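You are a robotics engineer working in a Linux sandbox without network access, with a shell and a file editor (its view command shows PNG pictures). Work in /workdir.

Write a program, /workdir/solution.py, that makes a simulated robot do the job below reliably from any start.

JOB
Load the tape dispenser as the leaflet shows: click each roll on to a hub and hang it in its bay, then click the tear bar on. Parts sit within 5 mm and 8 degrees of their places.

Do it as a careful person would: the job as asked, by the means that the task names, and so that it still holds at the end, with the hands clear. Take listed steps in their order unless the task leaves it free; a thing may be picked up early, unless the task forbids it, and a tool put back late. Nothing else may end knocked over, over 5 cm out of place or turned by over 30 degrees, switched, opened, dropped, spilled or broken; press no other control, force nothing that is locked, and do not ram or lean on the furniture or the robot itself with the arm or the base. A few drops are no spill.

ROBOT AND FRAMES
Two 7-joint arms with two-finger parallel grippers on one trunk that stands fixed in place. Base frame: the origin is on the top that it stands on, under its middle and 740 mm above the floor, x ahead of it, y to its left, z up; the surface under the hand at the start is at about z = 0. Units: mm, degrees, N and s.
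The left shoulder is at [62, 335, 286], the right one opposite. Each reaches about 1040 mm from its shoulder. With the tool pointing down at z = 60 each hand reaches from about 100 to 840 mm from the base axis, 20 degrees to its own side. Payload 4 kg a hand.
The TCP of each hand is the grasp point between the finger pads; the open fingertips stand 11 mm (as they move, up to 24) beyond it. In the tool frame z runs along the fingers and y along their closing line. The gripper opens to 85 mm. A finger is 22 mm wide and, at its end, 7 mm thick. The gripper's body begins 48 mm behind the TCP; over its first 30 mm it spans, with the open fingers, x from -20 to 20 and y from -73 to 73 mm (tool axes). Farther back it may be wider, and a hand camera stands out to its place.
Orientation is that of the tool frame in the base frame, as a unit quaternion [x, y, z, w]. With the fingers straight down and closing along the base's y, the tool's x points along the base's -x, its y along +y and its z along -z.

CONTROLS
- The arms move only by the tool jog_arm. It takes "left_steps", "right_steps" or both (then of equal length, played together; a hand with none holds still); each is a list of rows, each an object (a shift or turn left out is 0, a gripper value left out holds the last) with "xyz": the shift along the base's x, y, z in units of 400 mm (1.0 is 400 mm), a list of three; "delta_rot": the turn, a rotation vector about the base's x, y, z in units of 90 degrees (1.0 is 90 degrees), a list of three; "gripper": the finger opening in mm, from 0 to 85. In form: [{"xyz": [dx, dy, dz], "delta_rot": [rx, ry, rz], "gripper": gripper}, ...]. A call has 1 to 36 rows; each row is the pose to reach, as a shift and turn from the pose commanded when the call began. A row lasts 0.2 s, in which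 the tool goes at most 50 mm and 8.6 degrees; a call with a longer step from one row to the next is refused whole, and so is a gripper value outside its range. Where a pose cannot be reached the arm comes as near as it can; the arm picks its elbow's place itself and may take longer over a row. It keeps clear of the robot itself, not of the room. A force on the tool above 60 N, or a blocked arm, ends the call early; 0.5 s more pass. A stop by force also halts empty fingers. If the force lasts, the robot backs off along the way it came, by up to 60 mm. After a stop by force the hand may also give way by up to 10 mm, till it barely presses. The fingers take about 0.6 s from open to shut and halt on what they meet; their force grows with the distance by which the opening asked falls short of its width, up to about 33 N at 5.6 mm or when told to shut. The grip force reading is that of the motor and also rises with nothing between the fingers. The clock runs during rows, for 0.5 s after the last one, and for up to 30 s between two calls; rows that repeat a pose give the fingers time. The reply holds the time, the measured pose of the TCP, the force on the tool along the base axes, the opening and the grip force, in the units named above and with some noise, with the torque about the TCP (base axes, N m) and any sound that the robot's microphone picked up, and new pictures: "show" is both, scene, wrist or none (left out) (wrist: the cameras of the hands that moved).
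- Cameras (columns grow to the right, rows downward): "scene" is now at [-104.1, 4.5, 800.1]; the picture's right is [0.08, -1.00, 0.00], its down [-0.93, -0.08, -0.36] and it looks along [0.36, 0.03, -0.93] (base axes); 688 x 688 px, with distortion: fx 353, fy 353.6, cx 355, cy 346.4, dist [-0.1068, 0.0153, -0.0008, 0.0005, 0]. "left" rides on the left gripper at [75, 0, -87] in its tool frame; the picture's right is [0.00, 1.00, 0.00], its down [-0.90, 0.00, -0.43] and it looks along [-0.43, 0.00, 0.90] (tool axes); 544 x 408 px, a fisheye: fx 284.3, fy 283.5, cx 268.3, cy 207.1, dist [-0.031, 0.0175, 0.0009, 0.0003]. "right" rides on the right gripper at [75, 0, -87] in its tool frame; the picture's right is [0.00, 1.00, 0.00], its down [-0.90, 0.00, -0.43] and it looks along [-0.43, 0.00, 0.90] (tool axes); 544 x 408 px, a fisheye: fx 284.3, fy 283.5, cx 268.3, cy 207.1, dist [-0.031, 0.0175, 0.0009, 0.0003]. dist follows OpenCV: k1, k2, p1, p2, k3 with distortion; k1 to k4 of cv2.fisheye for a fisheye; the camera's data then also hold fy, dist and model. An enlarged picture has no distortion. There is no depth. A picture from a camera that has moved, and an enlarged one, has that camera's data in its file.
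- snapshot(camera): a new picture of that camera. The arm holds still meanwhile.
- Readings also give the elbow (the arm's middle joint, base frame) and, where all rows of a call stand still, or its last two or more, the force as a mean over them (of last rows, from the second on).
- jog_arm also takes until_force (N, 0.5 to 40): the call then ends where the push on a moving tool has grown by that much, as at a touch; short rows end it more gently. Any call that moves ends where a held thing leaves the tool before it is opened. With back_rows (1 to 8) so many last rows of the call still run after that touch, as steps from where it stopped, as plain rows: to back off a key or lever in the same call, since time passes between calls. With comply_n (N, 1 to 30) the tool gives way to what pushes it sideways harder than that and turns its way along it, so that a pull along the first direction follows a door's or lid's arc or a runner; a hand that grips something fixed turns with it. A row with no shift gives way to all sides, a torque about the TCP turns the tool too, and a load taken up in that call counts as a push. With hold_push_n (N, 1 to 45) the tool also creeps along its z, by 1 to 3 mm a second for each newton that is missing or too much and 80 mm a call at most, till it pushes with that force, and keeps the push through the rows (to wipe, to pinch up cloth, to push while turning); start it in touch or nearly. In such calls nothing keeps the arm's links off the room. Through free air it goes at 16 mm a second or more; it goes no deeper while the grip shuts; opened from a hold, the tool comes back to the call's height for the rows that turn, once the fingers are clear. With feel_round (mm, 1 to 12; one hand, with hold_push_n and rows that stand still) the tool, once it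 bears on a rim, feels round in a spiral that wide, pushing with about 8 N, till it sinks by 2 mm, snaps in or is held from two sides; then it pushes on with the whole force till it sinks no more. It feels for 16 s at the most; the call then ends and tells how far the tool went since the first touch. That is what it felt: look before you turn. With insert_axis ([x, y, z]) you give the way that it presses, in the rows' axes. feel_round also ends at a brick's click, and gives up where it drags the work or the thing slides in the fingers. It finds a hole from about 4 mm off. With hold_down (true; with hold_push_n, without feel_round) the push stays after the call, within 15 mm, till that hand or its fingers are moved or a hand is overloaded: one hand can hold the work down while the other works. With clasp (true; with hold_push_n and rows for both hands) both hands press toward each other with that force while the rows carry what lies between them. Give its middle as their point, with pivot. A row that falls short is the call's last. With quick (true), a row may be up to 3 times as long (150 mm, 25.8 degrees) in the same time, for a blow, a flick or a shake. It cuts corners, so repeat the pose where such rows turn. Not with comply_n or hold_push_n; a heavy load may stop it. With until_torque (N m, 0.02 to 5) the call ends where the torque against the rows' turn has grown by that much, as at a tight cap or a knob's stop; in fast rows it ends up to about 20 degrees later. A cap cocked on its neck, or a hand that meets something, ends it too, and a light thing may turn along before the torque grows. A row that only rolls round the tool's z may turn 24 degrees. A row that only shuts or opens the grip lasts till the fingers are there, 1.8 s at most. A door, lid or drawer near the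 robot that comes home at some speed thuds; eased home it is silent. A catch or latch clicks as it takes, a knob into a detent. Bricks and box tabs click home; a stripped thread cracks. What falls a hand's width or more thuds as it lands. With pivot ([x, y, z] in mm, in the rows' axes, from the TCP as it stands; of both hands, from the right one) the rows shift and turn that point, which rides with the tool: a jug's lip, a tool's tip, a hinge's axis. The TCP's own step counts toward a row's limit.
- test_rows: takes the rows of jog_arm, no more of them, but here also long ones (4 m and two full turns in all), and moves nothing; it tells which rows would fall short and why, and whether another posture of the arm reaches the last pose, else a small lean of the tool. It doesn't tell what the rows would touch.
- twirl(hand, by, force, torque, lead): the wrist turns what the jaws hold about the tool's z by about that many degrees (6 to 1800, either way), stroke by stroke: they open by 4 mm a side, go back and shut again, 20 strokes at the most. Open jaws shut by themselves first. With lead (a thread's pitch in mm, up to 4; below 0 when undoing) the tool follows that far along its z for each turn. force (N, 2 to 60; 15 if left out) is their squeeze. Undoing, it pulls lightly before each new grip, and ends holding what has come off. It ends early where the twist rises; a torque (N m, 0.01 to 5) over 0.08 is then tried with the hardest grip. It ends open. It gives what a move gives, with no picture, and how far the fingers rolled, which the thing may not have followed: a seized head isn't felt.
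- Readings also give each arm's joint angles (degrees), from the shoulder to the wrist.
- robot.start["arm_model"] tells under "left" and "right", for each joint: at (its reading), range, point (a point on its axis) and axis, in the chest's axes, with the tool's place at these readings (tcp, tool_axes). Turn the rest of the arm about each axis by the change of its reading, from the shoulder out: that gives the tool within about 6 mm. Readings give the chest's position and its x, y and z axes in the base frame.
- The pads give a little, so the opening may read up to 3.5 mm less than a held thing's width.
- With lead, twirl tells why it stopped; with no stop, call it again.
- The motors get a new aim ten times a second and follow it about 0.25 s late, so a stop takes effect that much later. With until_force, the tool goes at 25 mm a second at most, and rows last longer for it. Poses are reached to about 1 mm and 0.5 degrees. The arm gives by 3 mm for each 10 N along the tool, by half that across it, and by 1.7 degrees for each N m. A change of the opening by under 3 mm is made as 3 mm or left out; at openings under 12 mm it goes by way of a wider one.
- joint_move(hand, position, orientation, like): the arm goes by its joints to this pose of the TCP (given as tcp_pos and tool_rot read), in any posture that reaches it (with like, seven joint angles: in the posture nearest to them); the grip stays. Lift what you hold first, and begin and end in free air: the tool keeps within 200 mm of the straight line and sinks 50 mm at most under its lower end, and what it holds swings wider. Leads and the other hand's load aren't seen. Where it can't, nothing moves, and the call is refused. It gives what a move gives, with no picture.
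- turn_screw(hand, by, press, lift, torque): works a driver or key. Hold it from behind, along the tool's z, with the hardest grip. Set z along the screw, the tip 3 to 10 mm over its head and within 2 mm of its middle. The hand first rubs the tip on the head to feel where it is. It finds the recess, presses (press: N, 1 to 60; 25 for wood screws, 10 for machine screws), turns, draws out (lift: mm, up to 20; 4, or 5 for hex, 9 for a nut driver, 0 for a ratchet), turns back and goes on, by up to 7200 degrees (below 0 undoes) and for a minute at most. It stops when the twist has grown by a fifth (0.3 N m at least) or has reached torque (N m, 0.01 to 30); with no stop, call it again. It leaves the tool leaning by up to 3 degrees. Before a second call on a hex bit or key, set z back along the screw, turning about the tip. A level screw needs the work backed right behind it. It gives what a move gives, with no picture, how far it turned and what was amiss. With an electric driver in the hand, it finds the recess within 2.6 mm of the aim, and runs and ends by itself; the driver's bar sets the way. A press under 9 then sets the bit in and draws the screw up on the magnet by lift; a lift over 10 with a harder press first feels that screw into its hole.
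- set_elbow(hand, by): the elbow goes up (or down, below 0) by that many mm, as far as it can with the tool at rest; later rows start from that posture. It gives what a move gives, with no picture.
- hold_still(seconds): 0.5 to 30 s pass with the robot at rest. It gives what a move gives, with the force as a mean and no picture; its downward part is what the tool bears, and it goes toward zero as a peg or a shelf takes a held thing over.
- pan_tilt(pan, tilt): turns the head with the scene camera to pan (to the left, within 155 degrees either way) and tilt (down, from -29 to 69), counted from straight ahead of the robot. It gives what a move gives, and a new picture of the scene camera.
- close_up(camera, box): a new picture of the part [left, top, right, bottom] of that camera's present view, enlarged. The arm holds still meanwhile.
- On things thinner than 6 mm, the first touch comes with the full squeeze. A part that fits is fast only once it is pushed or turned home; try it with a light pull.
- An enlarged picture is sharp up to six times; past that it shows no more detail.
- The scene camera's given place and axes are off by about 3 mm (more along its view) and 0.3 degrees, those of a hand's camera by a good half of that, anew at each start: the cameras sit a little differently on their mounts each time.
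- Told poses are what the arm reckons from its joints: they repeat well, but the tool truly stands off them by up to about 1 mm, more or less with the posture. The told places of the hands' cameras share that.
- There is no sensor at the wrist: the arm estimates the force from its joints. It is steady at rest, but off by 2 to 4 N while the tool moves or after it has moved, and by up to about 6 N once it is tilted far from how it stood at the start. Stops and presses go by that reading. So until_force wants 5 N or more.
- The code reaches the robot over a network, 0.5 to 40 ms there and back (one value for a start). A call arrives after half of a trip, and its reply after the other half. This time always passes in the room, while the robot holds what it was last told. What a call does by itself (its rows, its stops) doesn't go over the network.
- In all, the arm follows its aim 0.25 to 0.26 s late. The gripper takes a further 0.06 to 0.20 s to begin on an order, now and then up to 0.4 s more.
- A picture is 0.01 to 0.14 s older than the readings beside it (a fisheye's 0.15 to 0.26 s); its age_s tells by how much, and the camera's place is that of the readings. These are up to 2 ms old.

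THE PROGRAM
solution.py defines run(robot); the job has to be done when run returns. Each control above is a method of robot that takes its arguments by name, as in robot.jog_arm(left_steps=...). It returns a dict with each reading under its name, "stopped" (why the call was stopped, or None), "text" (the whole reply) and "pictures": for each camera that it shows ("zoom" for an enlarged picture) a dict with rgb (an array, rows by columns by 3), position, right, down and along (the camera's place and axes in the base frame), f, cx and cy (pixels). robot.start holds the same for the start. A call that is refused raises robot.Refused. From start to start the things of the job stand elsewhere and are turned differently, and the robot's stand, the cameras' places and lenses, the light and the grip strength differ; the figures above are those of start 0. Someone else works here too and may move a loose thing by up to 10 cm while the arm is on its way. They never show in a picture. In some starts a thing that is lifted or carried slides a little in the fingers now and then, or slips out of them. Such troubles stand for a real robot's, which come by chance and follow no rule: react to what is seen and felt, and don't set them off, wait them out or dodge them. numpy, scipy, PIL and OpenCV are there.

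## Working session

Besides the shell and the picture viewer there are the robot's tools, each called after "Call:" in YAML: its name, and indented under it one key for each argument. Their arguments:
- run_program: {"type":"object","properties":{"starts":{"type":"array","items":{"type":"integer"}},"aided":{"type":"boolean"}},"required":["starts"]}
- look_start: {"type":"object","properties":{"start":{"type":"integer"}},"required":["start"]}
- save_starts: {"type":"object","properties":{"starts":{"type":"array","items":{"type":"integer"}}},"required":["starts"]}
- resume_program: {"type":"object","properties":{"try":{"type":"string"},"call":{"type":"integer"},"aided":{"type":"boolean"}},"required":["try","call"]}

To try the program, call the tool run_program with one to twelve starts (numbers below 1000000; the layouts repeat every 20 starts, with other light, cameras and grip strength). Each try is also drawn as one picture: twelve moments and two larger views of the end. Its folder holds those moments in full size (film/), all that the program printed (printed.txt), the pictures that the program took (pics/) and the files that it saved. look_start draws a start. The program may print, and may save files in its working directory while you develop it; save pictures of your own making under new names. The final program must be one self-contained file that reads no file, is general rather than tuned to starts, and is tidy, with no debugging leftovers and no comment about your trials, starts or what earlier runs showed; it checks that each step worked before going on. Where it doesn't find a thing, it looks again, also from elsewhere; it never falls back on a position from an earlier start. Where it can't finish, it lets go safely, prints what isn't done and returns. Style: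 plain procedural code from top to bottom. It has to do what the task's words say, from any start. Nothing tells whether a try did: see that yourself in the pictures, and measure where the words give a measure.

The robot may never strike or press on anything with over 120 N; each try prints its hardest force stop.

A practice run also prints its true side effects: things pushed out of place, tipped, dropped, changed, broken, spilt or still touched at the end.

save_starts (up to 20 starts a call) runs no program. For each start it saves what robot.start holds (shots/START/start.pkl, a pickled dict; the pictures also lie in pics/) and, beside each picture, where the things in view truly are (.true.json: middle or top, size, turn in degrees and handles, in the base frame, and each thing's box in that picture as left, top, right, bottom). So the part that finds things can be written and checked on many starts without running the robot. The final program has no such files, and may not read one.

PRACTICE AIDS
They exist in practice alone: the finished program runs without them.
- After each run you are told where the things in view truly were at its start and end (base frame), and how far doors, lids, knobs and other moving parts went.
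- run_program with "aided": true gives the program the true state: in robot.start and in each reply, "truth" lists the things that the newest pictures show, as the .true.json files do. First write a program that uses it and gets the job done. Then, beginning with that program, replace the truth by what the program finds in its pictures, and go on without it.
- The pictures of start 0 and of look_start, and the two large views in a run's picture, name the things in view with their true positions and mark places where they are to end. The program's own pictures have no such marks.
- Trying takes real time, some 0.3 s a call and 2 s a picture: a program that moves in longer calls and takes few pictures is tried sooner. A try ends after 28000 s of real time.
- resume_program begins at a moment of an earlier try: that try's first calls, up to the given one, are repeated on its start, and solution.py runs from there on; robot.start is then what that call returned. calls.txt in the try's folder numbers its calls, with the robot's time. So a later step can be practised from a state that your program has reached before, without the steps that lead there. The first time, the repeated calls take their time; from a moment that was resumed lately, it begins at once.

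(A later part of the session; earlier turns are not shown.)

```bash
cd /workdir && ls && ls src runs && cat src/a_head.py
```

```text
build.py
dev.py
dv.py
dv2.py
gfit.py
lib0.py
lib1.py
mont.py
old_vision.py
pics
runs
shots
solution.py
src
start0
t1.py
t2.py
t3.py
t4.py
t5.py
t6.py
t7.py
tl.py
v
runs:
002_start4
003_start4
004_start4
005_start4
006_start1
006_start5
007_start5
008_start4

src:
a_head.py
b_vision.py
c_robot.py
z_debug.py
"""Loads the tape dispenser as its leaflet shows.

For each roll in turn: a hub is stood in the hub holder, the roll is clicked on to it, and the two
are taken with a slanted hand and hung in their bay. Then the tear bar is clicked on to its pins.

Lengths are in mm and angles in degrees. A pose is a pair (place, turn) in the base frame.
"""
import cv2
import numpy as np
from scipy.spatial import ConvexHull
from scipy.spatial.transform import Rotation as Rot

# The leaflet's order, from left to right as seen from the tear bar's side, and each roll's radius.
ROLLS = {"pink": 24.5, "yellow": 23.5, "green": 25.0, "blue": 24.0, "black": 24.5}

# Hubs and rolls have their origin in their middle and z along the axle, the flange toward -z.
HUB_PROFILE = [(2.7, -18.5), (3.5, -17.7), (3.5, -11.5), (18, -11.5), (18, -9.5), (14.8, -9.5),
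               (14.8, 7.5), (13.2, 10.3), (3.5, 10.3), (3.5, 17.7), (2.7, 18.5)]
ROLL_HALF, BORE, CORE = 9.5, 15.0, 16.2

# The holder and the dispenser have their origin on the table under their middle and x along them.
# The dispenser's x runs from the first bay to the last, and the rail for the bar lies toward -y.
HOLDER_TOP, HOLES = 16.0, (-136, -68, 0, 68, 136)
BAYS, SLOT_Y, AXLE_Z, CHEEK_TOP = (-84, -42, 0, 42, 84), 14.6, 44.8, 54.0
PIN_X, PIN_Y, PIN_TOP, RAIL_TOP = 90.0, -39.3, 43.0, 34.0
BAR_HALF = np.array([108.0, 7.0, 5.5])

HANDS = ("left", "right")
CAMERA_PLACE = np.array([75.0, 0.0, -87.0])
CAMERA_TURN = Rot.from_euler("YZ", [-25.5, 90], degrees=True)
REST_ANGLES = {"left": [-55, 5, 0, 90, 0, 85, 60], "right": [-10, 5, 0, 90, 0, 85, 60]}

UP = np.array([0.0, 0.0, 1.0])
LEVEL = Rot.identity()

state = {}


# ---------------------------------------------------------------- geometry

def unit(vector):
    return np.asarray(vector, float) / np.linalg.norm(vector)


def about(axis, angle):
    return Rot.from_rotvec(unit(axis) * angle, degrees=True)


def swing(old, new):
    """The shortest turn that takes one direction to another."""
    axis = np.cross(old, new)
    if np.linalg.norm(axis) < 1e-9:
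        axis = np.cross(old, [0.6, 0.8, 0.1])
    return about(axis, angle_between(old, new))


def angle_between(a, b):
    return float(np.degrees(np.arccos(np.clip(unit(a) @ unit(b), -1, 1))))


def carry(pose, points):
    """Points of a thing's own frame in the frame that its pose is given in."""
    return pose[0] + pose[1].apply(points)


def chain(first, second):
    return carry(first, second[0]), first[1] * second[1]


def inverse(pose):
    return -pose[1].inv().apply(pose[0]), pose[1].inv()


def raised(pose, height):
    return pose[0] + UP * height, pose[1]


def axle(pose):
    return pose[1].apply(UP)


def solid(corners):
    """A convex solid: its corners and the planes of its faces."""
    corners = np.array(corners, float)
    return corners, np.unique(ConvexHull(corners).equations.round(6), axis=0)


def block(xs, ys, zs):
    return solid([[x, y, z] for x in xs for y in ys for z in zs])


def drum(*rims):
    """A convex solid of revolution through the rims (radius, z)."""
    return solid(np.vstack([ring(radius, z, 24)[:, :3] for radius, z in rims]))


def ring(radius, z, count, sign=0, centre=(0, 0)):
    """Edge points of a level circle: place, direction and sign (1 where it is brighter outside)."""
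    t = np.arange(count) * 2 * np.pi / count
    c, s = np.cos(t), np.sin(t)
    return np.c_[centre[0] + radius * c, centre[1] + radius * s, z + 0 * t, -s, c, 0 * t, sign + 0 * t]


def line(start, end, count, sign=0):
    """Edge points of a straight edge; the sign is 1 where it is brighter to the right of it."""
    start, end = np.array(start, float), np.array(end, float)
    t = (np.arange(count)[:, None] + 0.5) / count
    return np.c_[start + t * (end - start), np.tile(unit(end - start), (count, 1)), np.full(count, sign)]


def frame(xs, ys, z, counts, sign=0):
    """Edge points of a level rectangle; the sign is 1 where it is brighter outside."""
    corners = [[xs[0], ys[0], z], [xs[1], ys[0], z], [xs[1], ys[1], z], [xs[0], ys[1], z]]
    return np.vstack([line(corners[i], corners[(i + 1) % 4], counts[i % 2], sign) for i in range(4)])


def hidden(points, eye, solids):
    """Which points a solid hides from the eye."""
    covered = np.zeros(len(points), bool)
    for _, faces in solids:
        start = points @ faces[:, :3].T + faces[:, 3] + 0.15
        slope = (eye - points) @ faces[:, :3].T
        crossing = -start / np.where(abs(slope) < 1e-9, 1e-9, slope)
        enter = np.where(slope < 0, crossing, 0).max(1)
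        leave = np.where(slope >= 0, crossing, 1).min(1)
        covered |= np.maximum(enter, 0) < np.minimum(leave, 1)
    return covered


# ---------------------------------------------------------------- shapes of the things

def hub_shape():
    solids = [drum(*HUB_PROFILE[:3]), drum(*HUB_PROFILE[3:5]), drum(*HUB_PROFILE[5:8]), drum(*HUB_PROFILE[8:])]
    rims = [ring(radius, z, 60 if radius > 10 else 14) for radius, z in HUB_PROFILE[2:-2]]
    rims += [ring(3.2, z, 14) for z in (-18.3, 18.3)]
    walls = [(3.5, -17.7, -11.5), (18, -11.5, -9.5), (14.8, -9.5, 7.5), (3.5, 10.3, 17.7)]
    return dict(edges=np.vstack(rims), walls=walls, solids=solids)


def roll_shape(radius):
    rims = []
    for side in (-1, 1):
        z = side * ROLL_HALF
        rims += [ring(radius, z, 80), ring(CORE, z, 40, -side), ring(BORE, z, 40, side)]
    return dict(edges=np.vstack(rims), walls=[(radius, -ROLL_HALF, ROLL_HALF)],
                solids=[drum((radius, -ROLL_HALF), (radius, ROLL_HALF))])


def loaded_shape(radius):
    hub, roll = hub_shape(), roll_shape(radius)
    edges = np.vstack([hub["edges"], roll["edges"]])
    edges = edges[abs(np.hypot(edges[:, 0], edges[:, 1]) - BORE) > 0.5]
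    return dict(edges=edges, walls=hub["walls"] + roll["walls"], solids=hub["solids"] + roll["solids"])


def bar_shape():
    x, y, z = BAR_HALF
    edges = [frame((-x, x), (-y, y), side * z, (60, 8)) for side in (-1, 1)]
    edges += [ring(3.7, side * z, 24, side, (end, 0)) for side in (-1, 1) for end in (-PIN_X, PIN_X)]
    return dict(edges=np.vstack(edges), walls=[], solids=[block((-x, x), (-y, y), (-z, z))])


def holder_shape():
    edges = [ring(4.0, HOLDER_TOP, 28, 1, (x, 0)) for x in HOLES]
    edges.append(frame((-160, 160), (-28, 28), HOLDER_TOP - 0.3, (50, 10)))
    return dict(edges=np.vstack(edges), walls=[], solids=[block((-160, 160), (-28, 28), (0, HOLDER_TOP - 0.3))])


def dispenser_shape():
    solids = [block((-114, 114), (-50.6, 50.6), (0, 14.5)), block((-108, 108), (-46, -32.8), (14.5, RAIL_TOP))]
    edges = [frame((-114, 114), (-50.6, 50.6), 14.5, (45, 20)), frame((-108, 108), (-46, -32.8), RAIL_TOP, (40, 5))]
    edges += [ring(1.8, PIN_TOP, 12, 0, (x, PIN_Y)) for x in (-PIN_X, PIN_X)]
    for bay in BAYS:
        for xs in ((bay - 17, bay - 12), (bay + 12, bay + 17)):
            solids.append(solid([[x, SLOT_Y + side * y, z] for x in xs for side in (-1, 1)
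                                 for y, z in ((13, CHEEK_TOP), (24, 16))]))
            for side in (-1, 1):
                edges.append(frame(xs, sorted(SLOT_Y + side * np.array([7.3, 13])), CHEEK_TOP, (3, 3)))
                edges += [line([x, SLOT_Y + side * 13, CHEEK_TOP], [x, SLOT_Y + side * 21.5, 29], 4) for x in xs]
    return dict(edges=np.vstack(edges), walls=[], solids=solids)


def pads_shape():
    """The edges of the fully open finger pads that a hand's own camera sees, in the tool frame."""
    edges = []
    for s in (-1, 1):
        inner, outer, face = s * 44.37, s * 49.46, s * 42.6
        edges += [line([10.55, inner, -25.9], [10.55, inner, 4.2], 20, s),
                  line([10.55, outer, -25.9], [10.55, outer, -2.8], 20, -s),
                  line([10.55, inner, -25.9], [10.55, outer, -25.9], 10, -s),
                  line([9.95, inner, 9.18], [9.95, outer, 9.18], 8),
                  line([-11, face, -18], [-11, face, 6], 14, -s),
                  line([-7, face, 11.3], [7, face, 11.3], 10, -s)]
    return dict(edges=np.vstack(edges), walls=[], solids=[])


def fingertip(opening):
    """How far the fingertips stand beyond the TCP."""
    return float(np.sqrt(57.5 ** 2 - (opening / 2 - 5.7) ** 2) - 33.0)


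def gripper_boxes(opening):
    """The fingers (the first four) and the rest of a hand, as ranges along the tool's axes."""
    half, tip = opening / 2, fingertip(opening)
    finger = [((-11, 11), (half, half + 7.5), (tip - 37.5, tip)), ((-8, 8), (half + 7, half + 13.5), (tip - 40, tip - 6))]
    links = [((-14, 14), (half + 1, half + 21), (tip - 56, tip - 36)),
             ((-20, 20), (8, half + 12), (tip - 90, tip - 52)),
             ((-14, 14), (half + 15, half + 31), (tip - 75, tip - 49)),
             ((-14, 14), (30, 71), (-98, -58))]
    sides = [(xs, (s * ys[0], s * ys[1]), zs) for xs, ys, zs in finger + links for s in (-1, 1)]
    return sides + [((-20, 20), (-35, 35), (-92, -48)), ((-38, 38), (-38, 38), (-165, -90)),
                    ((-58, -35), (-22, 22), (-128, -86)), ((68, 100), (-14, 14), (-116, -80)),
                    ((35, 80), (-48, 48), (-165, -125))]


SHAPES = {"hub": hub_shape(), "bar": bar_shape(), "holder": holder_shape(), "dispenser": dispenser_shape(),
          "pads": pads_shape(),
          **{colour: roll_shape(radius) for colour, radius in ROLLS.items()},
          **{colour + " loaded": loaded_shape(radius) for colour, radius in ROLLS.items()}}
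```

```bash
cd /workdir && cat src/b_vision.py src/z_debug.py build.py
```

```text
# ---------------------------------------------------------------- fitting shapes to pictures

def project(cam, points):
    """Pixels of base-frame points."""
    d = np.asarray(points, float) - cam["position"]
    depth = np.maximum(d @ cam["along"], 1e-3)
    x, y = d @ cam["right"] / depth, d @ cam["down"] / depth
    if cam.get("model") == "fisheye":
        k, r = cam["dist"], np.maximum(np.hypot(x, y), 1e-9)
        t = np.arctan(r)
        scale = t * (1 + k[0] * t ** 2 + k[1] * t ** 4 + k[2] * t ** 6 + k[3] * t ** 8) / r
        x, y = x * scale, y * scale
    elif cam.get("model") == "radial":
        k, r2 = cam["dist"], x * x + y * y
        scale = np.where(r2 < 3.0, 1 + k[0] * r2 + k[1] * r2 ** 2 + k[4] * r2 ** 3, 10.0)
        x, y = (x * scale + 2 * k[2] * x * y + k[3] * (r2 + 2 * x * x),
                y * scale + k[2] * (r2 + 2 * y * y) + 2 * k[3] * x * y)
    return np.stack([cam["cx"] + cam["f"] * x, cam["cy"] + cam.get("fy", cam["f"]) * y], -1)


def in_picture(cam, pixels):
    return ((pixels > 3) & (pixels < np.array(cam["rgb"].shape[1::-1]) - 4)).all(-1)


def sample(image, pixels):
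    """The image's values at a two-dimensional array of pixel places."""
    places = np.clip(pixels, -9, 9999).astype(np.float32)
    return cv2.remap(image, places, None, cv2.INTER_LINEAR, borderMode=cv2.BORDER_REPLICATE)


def smooth(cam):
    if "smooth" not in cam:
        cam["smooth"] = cv2.GaussianBlur(cam["rgb"].astype(np.float32), (0, 0), 0.9)
    return cam["smooth"]


def blocked(cam, points, others):
    """Which points are hidden from a camera by other things, given as pairs (solids, pose)."""
    covered = np.zeros(len(points), bool)
    for solids, pose in others:
        back = inverse(pose)
        covered |= hidden(carry(back, points), carry(back, cam["position"]), solids)
    return covered


def visible_edges(cam, kind, pose, others=()):
    """A thing's visible edge points, with their pixels, their normals in the picture and their signs."""
    shape, eye = SHAPES[kind], carry(inverse(pose), cam["position"])
    edges = [shape["edges"]]
    for radius, low, high in shape["walls"]:
        if np.hypot(*eye[:2]) > radius + 5:
            for side in (-1, 1):
                a = np.arctan2(eye[1], eye[0]) + side * np.arccos(radius / np.hypot(*eye[:2]))
                x, y = radius * np.cos(a), radius * np.sin(a)
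                edges.append(line([x, y, low], [x, y, high], int(1 + (high - low) * np.hypot(*unit(eye)[:2]) / 1.6)))
    edges = np.vstack(edges)
    edges = edges[~hidden(edges[:, :3], eye, shape["solids"])]
    points = carry(pose, edges[:, :3])
    pixels = project(cam, points)
    ways = project(cam, points + 0.2 * pose[1].apply(edges[:, 3:6])) - pixels
    normals = ways[:, ::-1] * [-1, 1] / np.maximum(np.linalg.norm(ways, axis=1), 1e-9)[:, None]
    seen = in_picture(cam, pixels) & ~blocked(cam, points, list(others) + cam.get("own", []))
    return points[seen], pixels[seen], normals[seen], edges[seen, 6]


def edge_strength(change, signs):
    """How much a change of colour counts as an edge of the expected sign."""
    size = np.linalg.norm(change, axis=-1)
    return np.where(signs * change.sum(-1) < -0.5 * size, 0.1 * size, size)


def best_shift(cam, kind, pose, reach, others=(), across=UP):
    """The pose, shifted by up to reach square to a direction, that lies best on the picture's edges."""
    points, pixels, normals, signs = visible_edges(cam, kind, pose, others)
    if len(points) < 12:
        return pose
    axes = swing(UP, across).as_matrix().T[:2]
    motion = np.stack([project(cam, points + axis) - pixels for axis in axes])
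    scale = np.linalg.norm(motion, axis=2).mean()
    step = max(1.0, reach * scale / 16)
    count = int(reach * scale / step + 1)
    grid = np.arange(-count, count + 1) * step / scale
    shifts = np.stack(np.meshgrid(grid, grid), -1).reshape(-1, 2)
    at = pixels + np.tensordot(shifts, motion, 1)
    image = cv2.GaussianBlur(smooth(cam), (0, 0), 0.6 * step)
    change = sample(image, at + step * normals) - sample(image, at - step * normals)
    scores = np.sqrt(np.minimum(edge_strength(change, signs), 70)).mean(1)
    return pose[0] + shifts[scores.argmax()] @ axes, pose[1]


def edge_gaps(cam, kind, pose, reach, others):
    """For each visible edge point: the gap to the picture's edge, how it changes with the pose,
    how clear that edge is, and the gap that still counts as a match."""
    points, pixels, normals, signs = visible_edges(cam, kind, pose, others)
    if len(points) < 12:
        return np.zeros(0), np.zeros((0, 6)), np.zeros(0), np.zeros(0)
    motion = np.stack([((project(cam, points + 0.1 * axis) - pixels) * normals).sum(1) * 10 for axis in np.eye(3)], 1)
    scale = np.median(np.linalg.norm(motion, axis=1))
    span = int(max(3, reach * scale + 1))
    steps = np.arange(-span - 1, span + 2)
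    colours = sample(smooth(cam), pixels[:, None] + steps[:, None] * normals[:, None])
    strength = edge_strength(colours[:, 2:] - colours[:, :-2], signs[:, None])
    mid, before, after = strength[:, 1:-1], strength[:, :-2], strength[:, 2:]
    peaks = np.where((mid >= before) & (mid > after), mid, 0)
    k = (np.sqrt(peaks) * np.exp(-0.7 * (steps[2:-2] / span) ** 2)).argmax(1)
    i = np.arange(len(k))
    bend = np.maximum(2 * mid[i, k] - before[i, k] - after[i, k], 1e-6)
    gaps = steps[2:-2][k] + np.clip(0.5 * (after[i, k] - before[i, k]) / bend, -0.5, 0.5)
    return (gaps / scale, np.c_[motion, np.cross(points - pose[0], motion)] / scale,
            np.clip((peaks[i, k] - 4) / 10, 0, 1), np.full(len(k), max(0.3, 0.8 / scale)))


def fit_pose(cams, kind, pose, slack, others=(), axes=LEVEL, reaches=(2.5, 1.8, 1.2, 0.8, 0.5)):
    """Moves a pose till the thing's edges lie on those of the pictures.

    slack tells how far it may well be off: three shifts and three turns along the given axes.
    Gives the pose and the share of the thing's visible edges that were matched."""
    spread = np.kron(np.eye(2), axes.as_matrix()) * np.r_[slack[:3], np.radians(slack[3:])]
    moved, share = np.zeros(6), 0.0
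    for reach in reaches:
        found = [edge_gaps(cam, kind, pose, reach, others) for cam in cams]
        gaps, slopes, clear, limits = (np.concatenate(part) for part in zip(*found))
        if len(gaps) == 0:
            return pose, 0.0
        slopes, step = slopes @ spread, np.zeros(6)
        for width in (2, 1, 1, 0.5, 0.5, 0.25, 0.25):
            weights = 2 * clear / (1 + ((gaps - slopes @ step) / np.maximum(width * reach, 0.6 * limits)) ** 2) ** 2
            step = np.linalg.solve(slopes.T @ (slopes * weights[:, None]) + np.eye(6), slopes.T @ (weights * gaps) - moved)
        moved += step
        change = spread @ step
        pose = pose[0] + change[:3], Rot.from_rotvec(change[3:]) * pose[1]
        share = float(np.mean((abs(gaps - slopes @ step) < limits) & (clear > 0.25)))
    return pose, share


import pickle
np.set_printoptions(precision=2, suppress=True, linewidth=200)
def note(*a):
    with open('log.txt', 'a') as f:
        print(*[round(x, 2) if isinstance(x, float) else x for x in a], file=f)
def trace(control, arguments):
    r = state['reading']
    hs = [h for h in HANDS if h + '_steps' in arguments or arguments.get('hand') == h] or list(HANDS)
    extra = [l for l in r['text'].split('\n') if not l.startswith(('left_', 'right_', 'chest', 'head', 'time_s')) and 'joints allow' not in l]
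    for h in hs:
        e = (tool_pose(h)[1] * Rot.from_quat([0, 1, 0, 0]).inv()).as_euler('ZYX', degrees=True)
        note('   ', r['time_s'], control[:5], h[0], r[h + '_tcp_pos'], np.round(e, 1).tolist(), 'F', r[h + '_contact_force'], 'g', r[h + '_grip_width'],
             *(['j', [round(a) for a in r[h + '_joint angles']], 'like', [round(a) for a in arguments['like']]] if 'like' in arguments else []),
             {k: v for k, v in arguments.items() if k in ('until_force', 'hold_push_n')} or '', r['stopped'] or '', ' | '.join(extra))
def keep(cam):
    state['kept'] = state.get('kept', 0) + 1
    cam['id'] = state['kept']
    with open(f"c{state['kept']:03d}.pkl", 'wb') as f:
        pickle.dump({k: (cv2.imencode('.png', v)[1] if k == 'rgb' else v) for k, v in cam.items() if k not in ('smooth',)}, f)
    return cam
def pose_text(pose):
    a = axle(pose)
    return f"{np.round(pose[0], 1)} tilt {angle_between(a, UP):.1f} toward {np.degrees(np.arctan2(a[1], a[0])):.0f} yaw {pose[1].as_euler('ZYX', degrees=True)[0]:.1f}"
def mark(tag, cam, kind, pose, share, others=()):
    note('SEE', cam.get('id'), tag, kind, pose_text(pose), 'share', float(share))
    with open('marks.pkl', 'ab') as f:
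        pickle.dump((cam.get('id'), tag, kind, pose, share, [(len(s), p) for s, p in others]), f)
import sys,glob,re
mode=sys.argv[1];out=sys.argv[2] if len(sys.argv)>2 else 'solution.py'
extra=sys.argv[3:]
parts=sorted(glob.glob('/workdir/src/[a-y]_*.py'))
s=''.join(open(p).read() for p in parts)
if mode=='final':
    s=''.join(l for l in s.splitlines(True) if not l.rstrip().endswith('#D'))
    s=s.replace(' as refusal:',':')
    s=s.rstrip('\n')+'\n'
else:
    s+='\n'+open('/workdir/src/z_debug.py').read()+''.join('\n'+open(e).read() for e in extra)
open(out,'w').write(s)
```

```bash
cd /workdir && cat src/c_robot.py
```

```text
# ---------------------------------------------------------------- the robot's controls

class Setback(Exception):
    """A step did not work; the job goes on from a fresh look at the table."""


def command(control, **arguments):
    """Runs a control that moves or waits, and keeps its readings."""
    state["reading"] = getattr(state["robot"], control)(**arguments)
    trace(control, arguments)  #D
    return state["reading"]


def tool_pose(hand):
    reading = state["reading"]
    return np.array(reading[hand + "_tcp_pos"], float), Rot.from_quat(reading[hand + "_tool_rot"])


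def joint_angles(hand):
    return np.array(state["reading"][hand + "_joint angles"], float)


def opening_of(hand):
    return state["reading"][hand + "_grip_width"]


def jog(hand, pose, pace=30.0, rest=0, **options):
    """Moves the tool straight to a pose, by at most pace mm a row, then keeps still for some rows."""
    place, turn = tool_pose(hand)
    shift, spin = pose[0] - place, (pose[1] * turn.inv()).as_rotvec(degrees=True)
    count = int(np.clip(max(np.linalg.norm(shift) / pace, np.linalg.norm(spin) / 6) + 1, 1, 36 - rest))
    shares = [(i + 1) / count for i in range(count)] + [1.0] * rest
    rows = [{"xyz": list(shift * s / 400), "delta_rot": list(spin * s / 90)} for s in shares]
    return command("jog_arm", **{hand + "_steps": rows}, **options)


def settle(hand, pose, within=0.45):
    """Brings the tool as near to a pose as the joints allow."""
    for _ in range(4):
        jog(hand, pose, rest=2)
        place, turn = tool_pose(hand)
        if np.linalg.norm((place - pose[0])[:2]) < within and np.degrees((turn * pose[1].inv()).magnitude()) < within:
            break
    if np.linalg.norm(place - pose[0]) > 3:
        raise Setback(f"the {hand} hand fell short of its aim")


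def set_fingers(hand, opening):
    command("jog_arm", **{hand + "_steps": [{"gripper": float(opening)}]})


def hand_view(hand, picture):
    """A hand camera's picture with the camera's calibrated place and what the hand itself hides."""
    axes = Rot.from_matrix(np.array([picture["right"], picture["down"], picture["along"]]).T)
    tool = tool_pose(hand)[0], axes * CAMERA_TURN.inv()
    own = [block(*ranges) for ranges in gripper_boxes(opening_of(hand))[:13]]
    return dict(picture, position=carry(tool, state["camera place"][hand]), tool=tool, own=[(own, tool)])


def close_up(hand, place, half):
    """An enlarged picture of what lies within half mm of a place, by a hand's camera."""
    lens, tool = state["robot"].start["pictures"][hand], tool_pose(hand)
    right, down, along = (tool[1] * CAMERA_TURN).as_matrix().T
    cam = dict(lens, position=carry(tool, state["camera place"][hand]), right=right, down=down, along=along)
    size = np.array(lens["rgb"].shape[1::-1]) - 1.0
    reach = min(cam["f"] * np.arctan2(half, np.linalg.norm(place - cam["position"])), size[1] / 2)
    middle = np.clip(project(cam, place), reach, size - reach)
    reply = state["robot"].close_up(camera=hand, box=[*map(float, middle - reach), *map(float, middle + reach)])
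    return keep(hand_view(hand, reply["pictures"]["zoom"]))  #D
    return hand_view(hand, reply["pictures"]["zoom"])


def calibrate_camera(hand):
    """Finds where a hand's camera truly sits, from how it sees the open finger pads."""
    cam = dict(close_up(hand, carry(tool_pose(hand), [0, 0, -8]), 62), own=[])
    tool = cam["tool"]
    pose = best_shift(cam, "pads", tool, 6, across=tool[0] - cam["position"])
    pose, share = fit_pose([cam], "pads", pose, (3, 3, 3, 0.1, 0.1, 0.1))
    note("calibrate", hand, carry(inverse(pose), cam["position"]), share)  #D
    if share > 0.6:
        state["camera place"][hand] = carry(inverse(pose), cam["position"])
    return share > 0.6


# ---------------------------------------------------------------- arm postures and free space

CELL, MAP_LOW, MAP_SIZE = 2.0, np.array([-200.0, -800.0]), (550, 900)
MARGINS = (0, 2, 4, 6, 8, 12, 16, 22, 30, 44, 56, 70)


def arm_points(hand, angles):
    """For rows of joint angles: a point on each joint's axis, these axes, the TCP and the tool's axes."""
    model, reading = state["robot"].start["arm_model"][hand], state["reading"]
    turn = np.tile(np.array(reading["chest axes"], float).T, (len(angles), 1, 1))
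    shift = np.tile(np.array(reading["chest position"], float), (len(angles), 1))
    points, axes = [], []
    for i, (point, axis) in enumerate(zip(np.array(model["point"]), np.array(model["axis"]))):
        points.append(turn @ point + shift)
        axes.append(turn @ axis)
        turn = turn @ Rot.from_rotvec(np.outer(angles[:, i] - model["at"][i], unit(axis)), degrees=True).as_matrix()
        shift = points[-1] - turn @ point
    return np.stack(points, 1), np.stack(axes, 1), turn @ model["tcp"] + shift, turn @ np.array(model["tool_axes"]).T


def solve_angles(hand, places, turns, angles, rounds):
    """Joint angles near the given ones that reach the poses, and which of them do."""
    angles = np.array(angles, float)
    for _ in range(rounds):
        points, axes, tcp, tool = arm_points(hand, angles)
        spin = Rot.from_matrix(turns @ tool.transpose(0, 2, 1)).as_rotvec()
        miss = np.c_[(places - tcp) / 300, spin]
        slopes = np.concatenate([np.cross(axes, tcp[:, None] - points) / 300, axes], 2)
        step = slopes @ np.linalg.solve(slopes.transpose(0, 2, 1) @ slopes + 0.002 * np.eye(6), miss[..., None])
        step = np.degrees(step[..., 0])
        angles += step / np.maximum(1, abs(step).max(1, keepdims=True) / 20)
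    return (angles + 180) % 360 - 180, np.linalg.norm(miss, axis=1) < 0.005


def first_guess(hand, places, turns, outward):
    """Rough joint angles for tool poses, with the elbow swung outward by some degrees."""
    side = 1 if hand == "left" else -1
    wrist = places - 309 * turns[:, :, 2] - arm_points(hand, np.zeros((1, 7)))[0][0, 1]
    inward = -side * np.degrees(np.arctan2(wrist[:, 1], wrist[:, 0]))
    angles = np.tile([-outward, 30 + 0.3 * abs(outward), -1.1 * outward, 100, 0.5 * outward, 55, 0], (len(places), 1))
    angles[:, 0] += inward
    _, axes, _, tool = arm_points(hand, angles)
    spin = Rot.from_matrix(turns @ tool.transpose(0, 2, 1)).as_quat()
    angles[:, 6] = np.degrees(2 * np.arctan2((spin[:, :3] * axes[:, 6]).sum(1), spin[:, 3]))
    return angles


def paint(heights, corners, top):
    """Raises the height map to top over the outline of some corners."""
    cells = cv2.convexHull(np.round((corners[:, :2] - MAP_LOW) / CELL)[:, ::-1].astype(np.int32))
    heights[cv2.fillConvexPoly(np.zeros(MAP_SIZE, np.uint8), cells, 1).astype(bool) & (heights < top)] = top


def map_obstacles(leave_out=()):
    """Maps how high everything stands, grown by each of the margins."""
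    heights = state["clutter"].copy()
    paint(heights, block((-70, 60), (-32, 32), (0, 1))[0], 100)
    paint(heights, ring(50, 0, 16)[:, :3], 60)
    paint(heights, block((-150, 22), (-24, 24), (0, 1))[0], 900)
    for hand in HANDS:
        shoulder = arm_points(hand, np.zeros((1, 7)))[0][0, 0]
        paint(heights, ring(52, 0, 16, 0, shoulder)[:, :3], 340)
    for thing in state["things"]:
        if not any(thing is other for other in leave_out):
            for corners, _ in SHAPES[thing["kind"]]["solids"]:
                corners = carry(thing["pose"], corners)
                paint(heights, corners, corners[:, 2].max())
    state["grown"] = []
    for step in range(int(MARGINS[-1] / CELL) + 1):
        if step * CELL in MARGINS:
            state["grown"].append(heights)
        heights = cv2.dilate(heights, cv2.getStructuringElement((cv2.MORPH_CROSS, cv2.MORPH_RECT)[step % 2], (3, 3)))


def clearance(points):
    """How far points are from the mapped obstacles, up to the largest margin."""
    i, j = np.moveaxis(np.clip(np.round((points[..., :2] - MAP_LOW) / CELL), 0, np.array(MAP_SIZE) - 1).astype(int), -1, 0)
    gaps = np.full(points.shape[:-1], float(MARGINS[-1]))
    for margin, heights in zip(MARGINS, state["grown"]):
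        gaps = np.minimum(gaps, np.maximum(margin, points[..., 2] - heights[i, j]))
    return gaps


def fill(boxes, spacing):
    """Points all through some boxes."""
    grids = [np.meshgrid(*[np.linspace(a, b, int(abs(b - a) / spacing) + 2) for a, b in ranges]) for ranges in boxes]
    return np.vstack([np.stack(grid, -1).reshape(-1, 3) for grid in grids])


def placed(points, places, turns):
    """Tool-frame points at each of many tool poses."""
    return places[:, None] + points @ turns.transpose(0, 2, 1)


def arm_line(hand, angles):
    """Points along the middle of an arm, from the shoulder to the fingers."""
    points, _, tcp, _ = arm_points(hand, angles)
    t = np.linspace(0, 1, 8)[:, None]
    bends = [points[:, 1], points[:, 3], points[:, 5], tcp]
    return np.concatenate([a[:, None] + t * (b - a)[:, None] for a, b in zip(bends, bends[1:])], 1)


def other_hand(hand):
    return HANDS[1 - HANDS.index(hand)]


def posture_cost(hand, angles, other_angles):
    """How awkward postures are; infinite where the arm would meet something or a joint's end."""
    limits = np.array(state["robot"].start["arm_model"][hand]["range"])
    spare = np.minimum(angles - limits[:, 0], limits[:, 1] - angles)
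    line_points = arm_line(hand, angles)
    other = arm_line(other_hand(hand), np.array([other_angles], float))[0]
    between = np.linalg.norm(line_points[:, :, None] - other, axis=3).min((1, 2))
    around = clearance(line_points[:, 7:21]).min(1)
    elbow = line_points[:, 7]
    cost = (np.maximum(0, 22 - spare) ** 2).sum(1) / 40 + np.maximum(0, 35 - angles[:, 3]) / 4
    cost += np.maximum(0, abs(elbow[:, 1]) - 500) / 12 + np.maximum(0, 430 - elbow[:, 2]) / 20
    cost += np.maximum(0, 230 - between) / 10 + (70 - around) / 4 + np.maximum(0, -angles[:, 1]) / 10
    return np.where((spare.min(1) > 3) & (between > 130) & (around > 50) & (elbow[:, 2] > 300), cost, np.inf)


def way_is_clear(hand, start, end, load):
    """Whether the arm and its load stay clear of everything on the way between two postures."""
    angles = start + np.linspace(0, 1, 25)[1:, None] * (end - start)
    _, _, tcp, tool = arm_points(hand, angles)
    body = np.vstack([fill(gripper_boxes(opening_of(hand)), 25), load])
    gaps = clearance(placed(body, tcp, tool)).min(1)
    needed = np.minimum(22, np.minimum(gaps[0] + 2 * np.arange(24), gaps[-1] + 2 * np.arange(24)[::-1]))
    lines = arm_line(hand, angles)
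    other = arm_line(other_hand(hand), joint_angles(other_hand(hand))[None])[0]
    between = np.linalg.norm(lines[:, :, None] - other, axis=3).min((1, 2))
    wide = abs(lines[:, 7:, 1]).max(1)
    return bool((gaps >= np.maximum(needed, 8)).all() and clearance(lines[:, 7:21]).min() > 50 and between.min() > 125
                and wide.max() < max(560, wide[0], wide[-1]) + 25 and lines[:, :, 0].max() < max(600, tcp[[0, -1], 0].max()))


def travel(hand, pose, angles, load=np.zeros((0, 3))):
    """Takes the tool through free air to a pose, in the given posture. Gives whether it got there."""
    start, end = joint_angles(hand), np.array(angles, float)
    ways = [[end]]
    ends = arm_points(hand, np.array([start, end]))[2]
    for lift in (60, 130, 220):
        halfway = np.array([(2 * start + end) / 3, (start + 2 * end) / 3])
        _, _, tcp, tool = arm_points(hand, halfway)
        tcp[:, 2] = ends[:, 2].max() + lift
        over, reached = solve_angles(hand, tcp, tool, halfway, 15)
        if reached.all():
            ways.append([*over, end])
    folded = [np.r_[a[0] + a[2], REST_ANGLES[hand][1:6], a[6]] for a in (start, end)]
    for stop in folded:
        stop[0] = np.clip((stop[0] + 180) % 360 - 180, -30, 30)
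    ways += [[folded[0], end], [folded[1], end], [*folded, end]]
    for way in ways:
        if all(way_is_clear(hand, a, b, load) for a, b in zip([start] + way, way)):
            break
    else:
        note("no clear way", hand, start, end)  #D
        return False
    stops = []
    for a, b in zip([start] + way, way):
        count = int(abs(b - a)[:6].max() / 70) + 1
        stops += [a + (b - a) * (i + 1) / count for i in range(count)]
    _, _, places, turns = arm_points(hand, np.array(stops))
    poses = [(place, Rot.from_matrix(turn)) for place, turn in zip(places[:-1], turns)] + [pose]
    for (place, turn), stop in zip(poses, stops):
        try:
            reply = command("joint_move", hand=hand, position=list(place), orientation=list(turn.as_quat()), like=list(stop))
        except state["robot"].Refused as refusal:
            note("refused", refusal, stop)  #D
            return False
        if reply["stopped"]:
            raise Setback(f"the {hand} hand was stopped on its way: {reply['stopped']}")
    return bool(np.linalg.norm(tool_pose(hand)[0] - pose[0]) < 10)


def park(hand):
    """Folds an arm up, out of the other's way and of the scene camera's view."""
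    rest = np.array(REST_ANGLES[hand], float)
    _, _, places, turns = arm_points(hand, rest[None])
    for lift in (0, 80, 120):
        if np.linalg.norm(tool_pose(hand)[0] - places[0]) < 20:
            return
        if lift:
            jog(hand, raised(tool_pose(hand), lift))
        map_obstacles()
        travel(hand, (places[0], Rot.from_matrix(turns[0])), rest)


def rank_poses(hands, poses, costs, openings, rise):
    """Ranks tool poses by how well a hand can come down on them from rise mm above.

    Gives rows (cost, hand, index of the pose, joint angles above it), the best first."""
    places, turns = np.array([p[0] for p in poses]), np.array([p[1].as_matrix() for p in poses])
    fingers = np.vstack([fill(gripper_boxes(opening)[:4], 7) for opening in openings])
    body = fill(gripper_boxes(max(openings))[4:], 14)
    finger_gaps = clearance(placed(fingers, places, turns))
    body_gap = clearance(placed(body, places, turns)).min(1)
    cramped = np.sort(finger_gaps, 1)[:, [0, 10, 40]]
    costs = np.array(costs, float) + (12 / (cramped + 1)).sum(1) + 150 / (body_gap + 1)
    chosen = np.flatnonzero((cramped[:, 0] > 1.0) & (body_gap > 5))
    chosen = np.repeat(chosen[np.argsort(costs[chosen])][:220], 3)
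    ranked = []
    for hand in hands if len(chosen) else ():
        guess = np.stack([first_guess(hand, places[chosen[::3]], turns[chosen[::3]], out) for out in (-15, 25, 60)], 1)
        low, low_reached = solve_angles(hand, places[chosen], turns[chosen], guess.reshape(-1, 7), 22)
        high, high_reached = solve_angles(hand, places[chosen] + UP * rise, turns[chosen], low, 7)
        other = REST_ANGLES[other_hand(hand)]
        total = costs[chosen] + np.maximum(posture_cost(hand, low, other), posture_cost(hand, high, other))
        total += abs(high - joint_angles(hand)).max(1) / 60
        total[~(low_reached & high_reached) | (abs(high - low).max(1) > 45)] = np.inf
        ranked += [(total[i], hand, chosen[i], high[i]) for i in np.flatnonzero(np.isfinite(total))]
    return sorted(ranked, key=lambda row: row[0])


def come_above(hands, poses, costs, openings, rise, target=(), load=np.zeros((0, 3))):
    """Brings a hand rise mm above the best of some tool poses. Gives the hand and the pose's index."""
    map_obstacles(leave_out=target)
    ranked = rank_poses(hands, poses, costs, openings, rise)
    note("ranked", len(ranked), [(round(c, 1), h, int(i)) for c, h, i, _ in ranked[:3]], ranked[0][3] if ranked else "")  #D
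    tried = []
    for _, hand, index, angles in ranked:
        if any(hand == h and abs(angles - a).max() < 15 for h, a in tried):
            continue
        tried.append((hand, angles))
        park(other_hand(hand))
        map_obstacles()
        if travel(hand, raised(poses[index], rise), angles, load):
            drop = list((poses[index][0] - tool_pose(hand)[0]) / 400)
            reply = state["robot"].test_rows(**{hand + "_steps": [{"xyz": drop}]})
            if not any("fall short" in key for key in reply):
                return hand, index
            note("short", reply["text"])  #D
        if len(tried) > 12:
            break
    raise Setback("no hand can get there")
```

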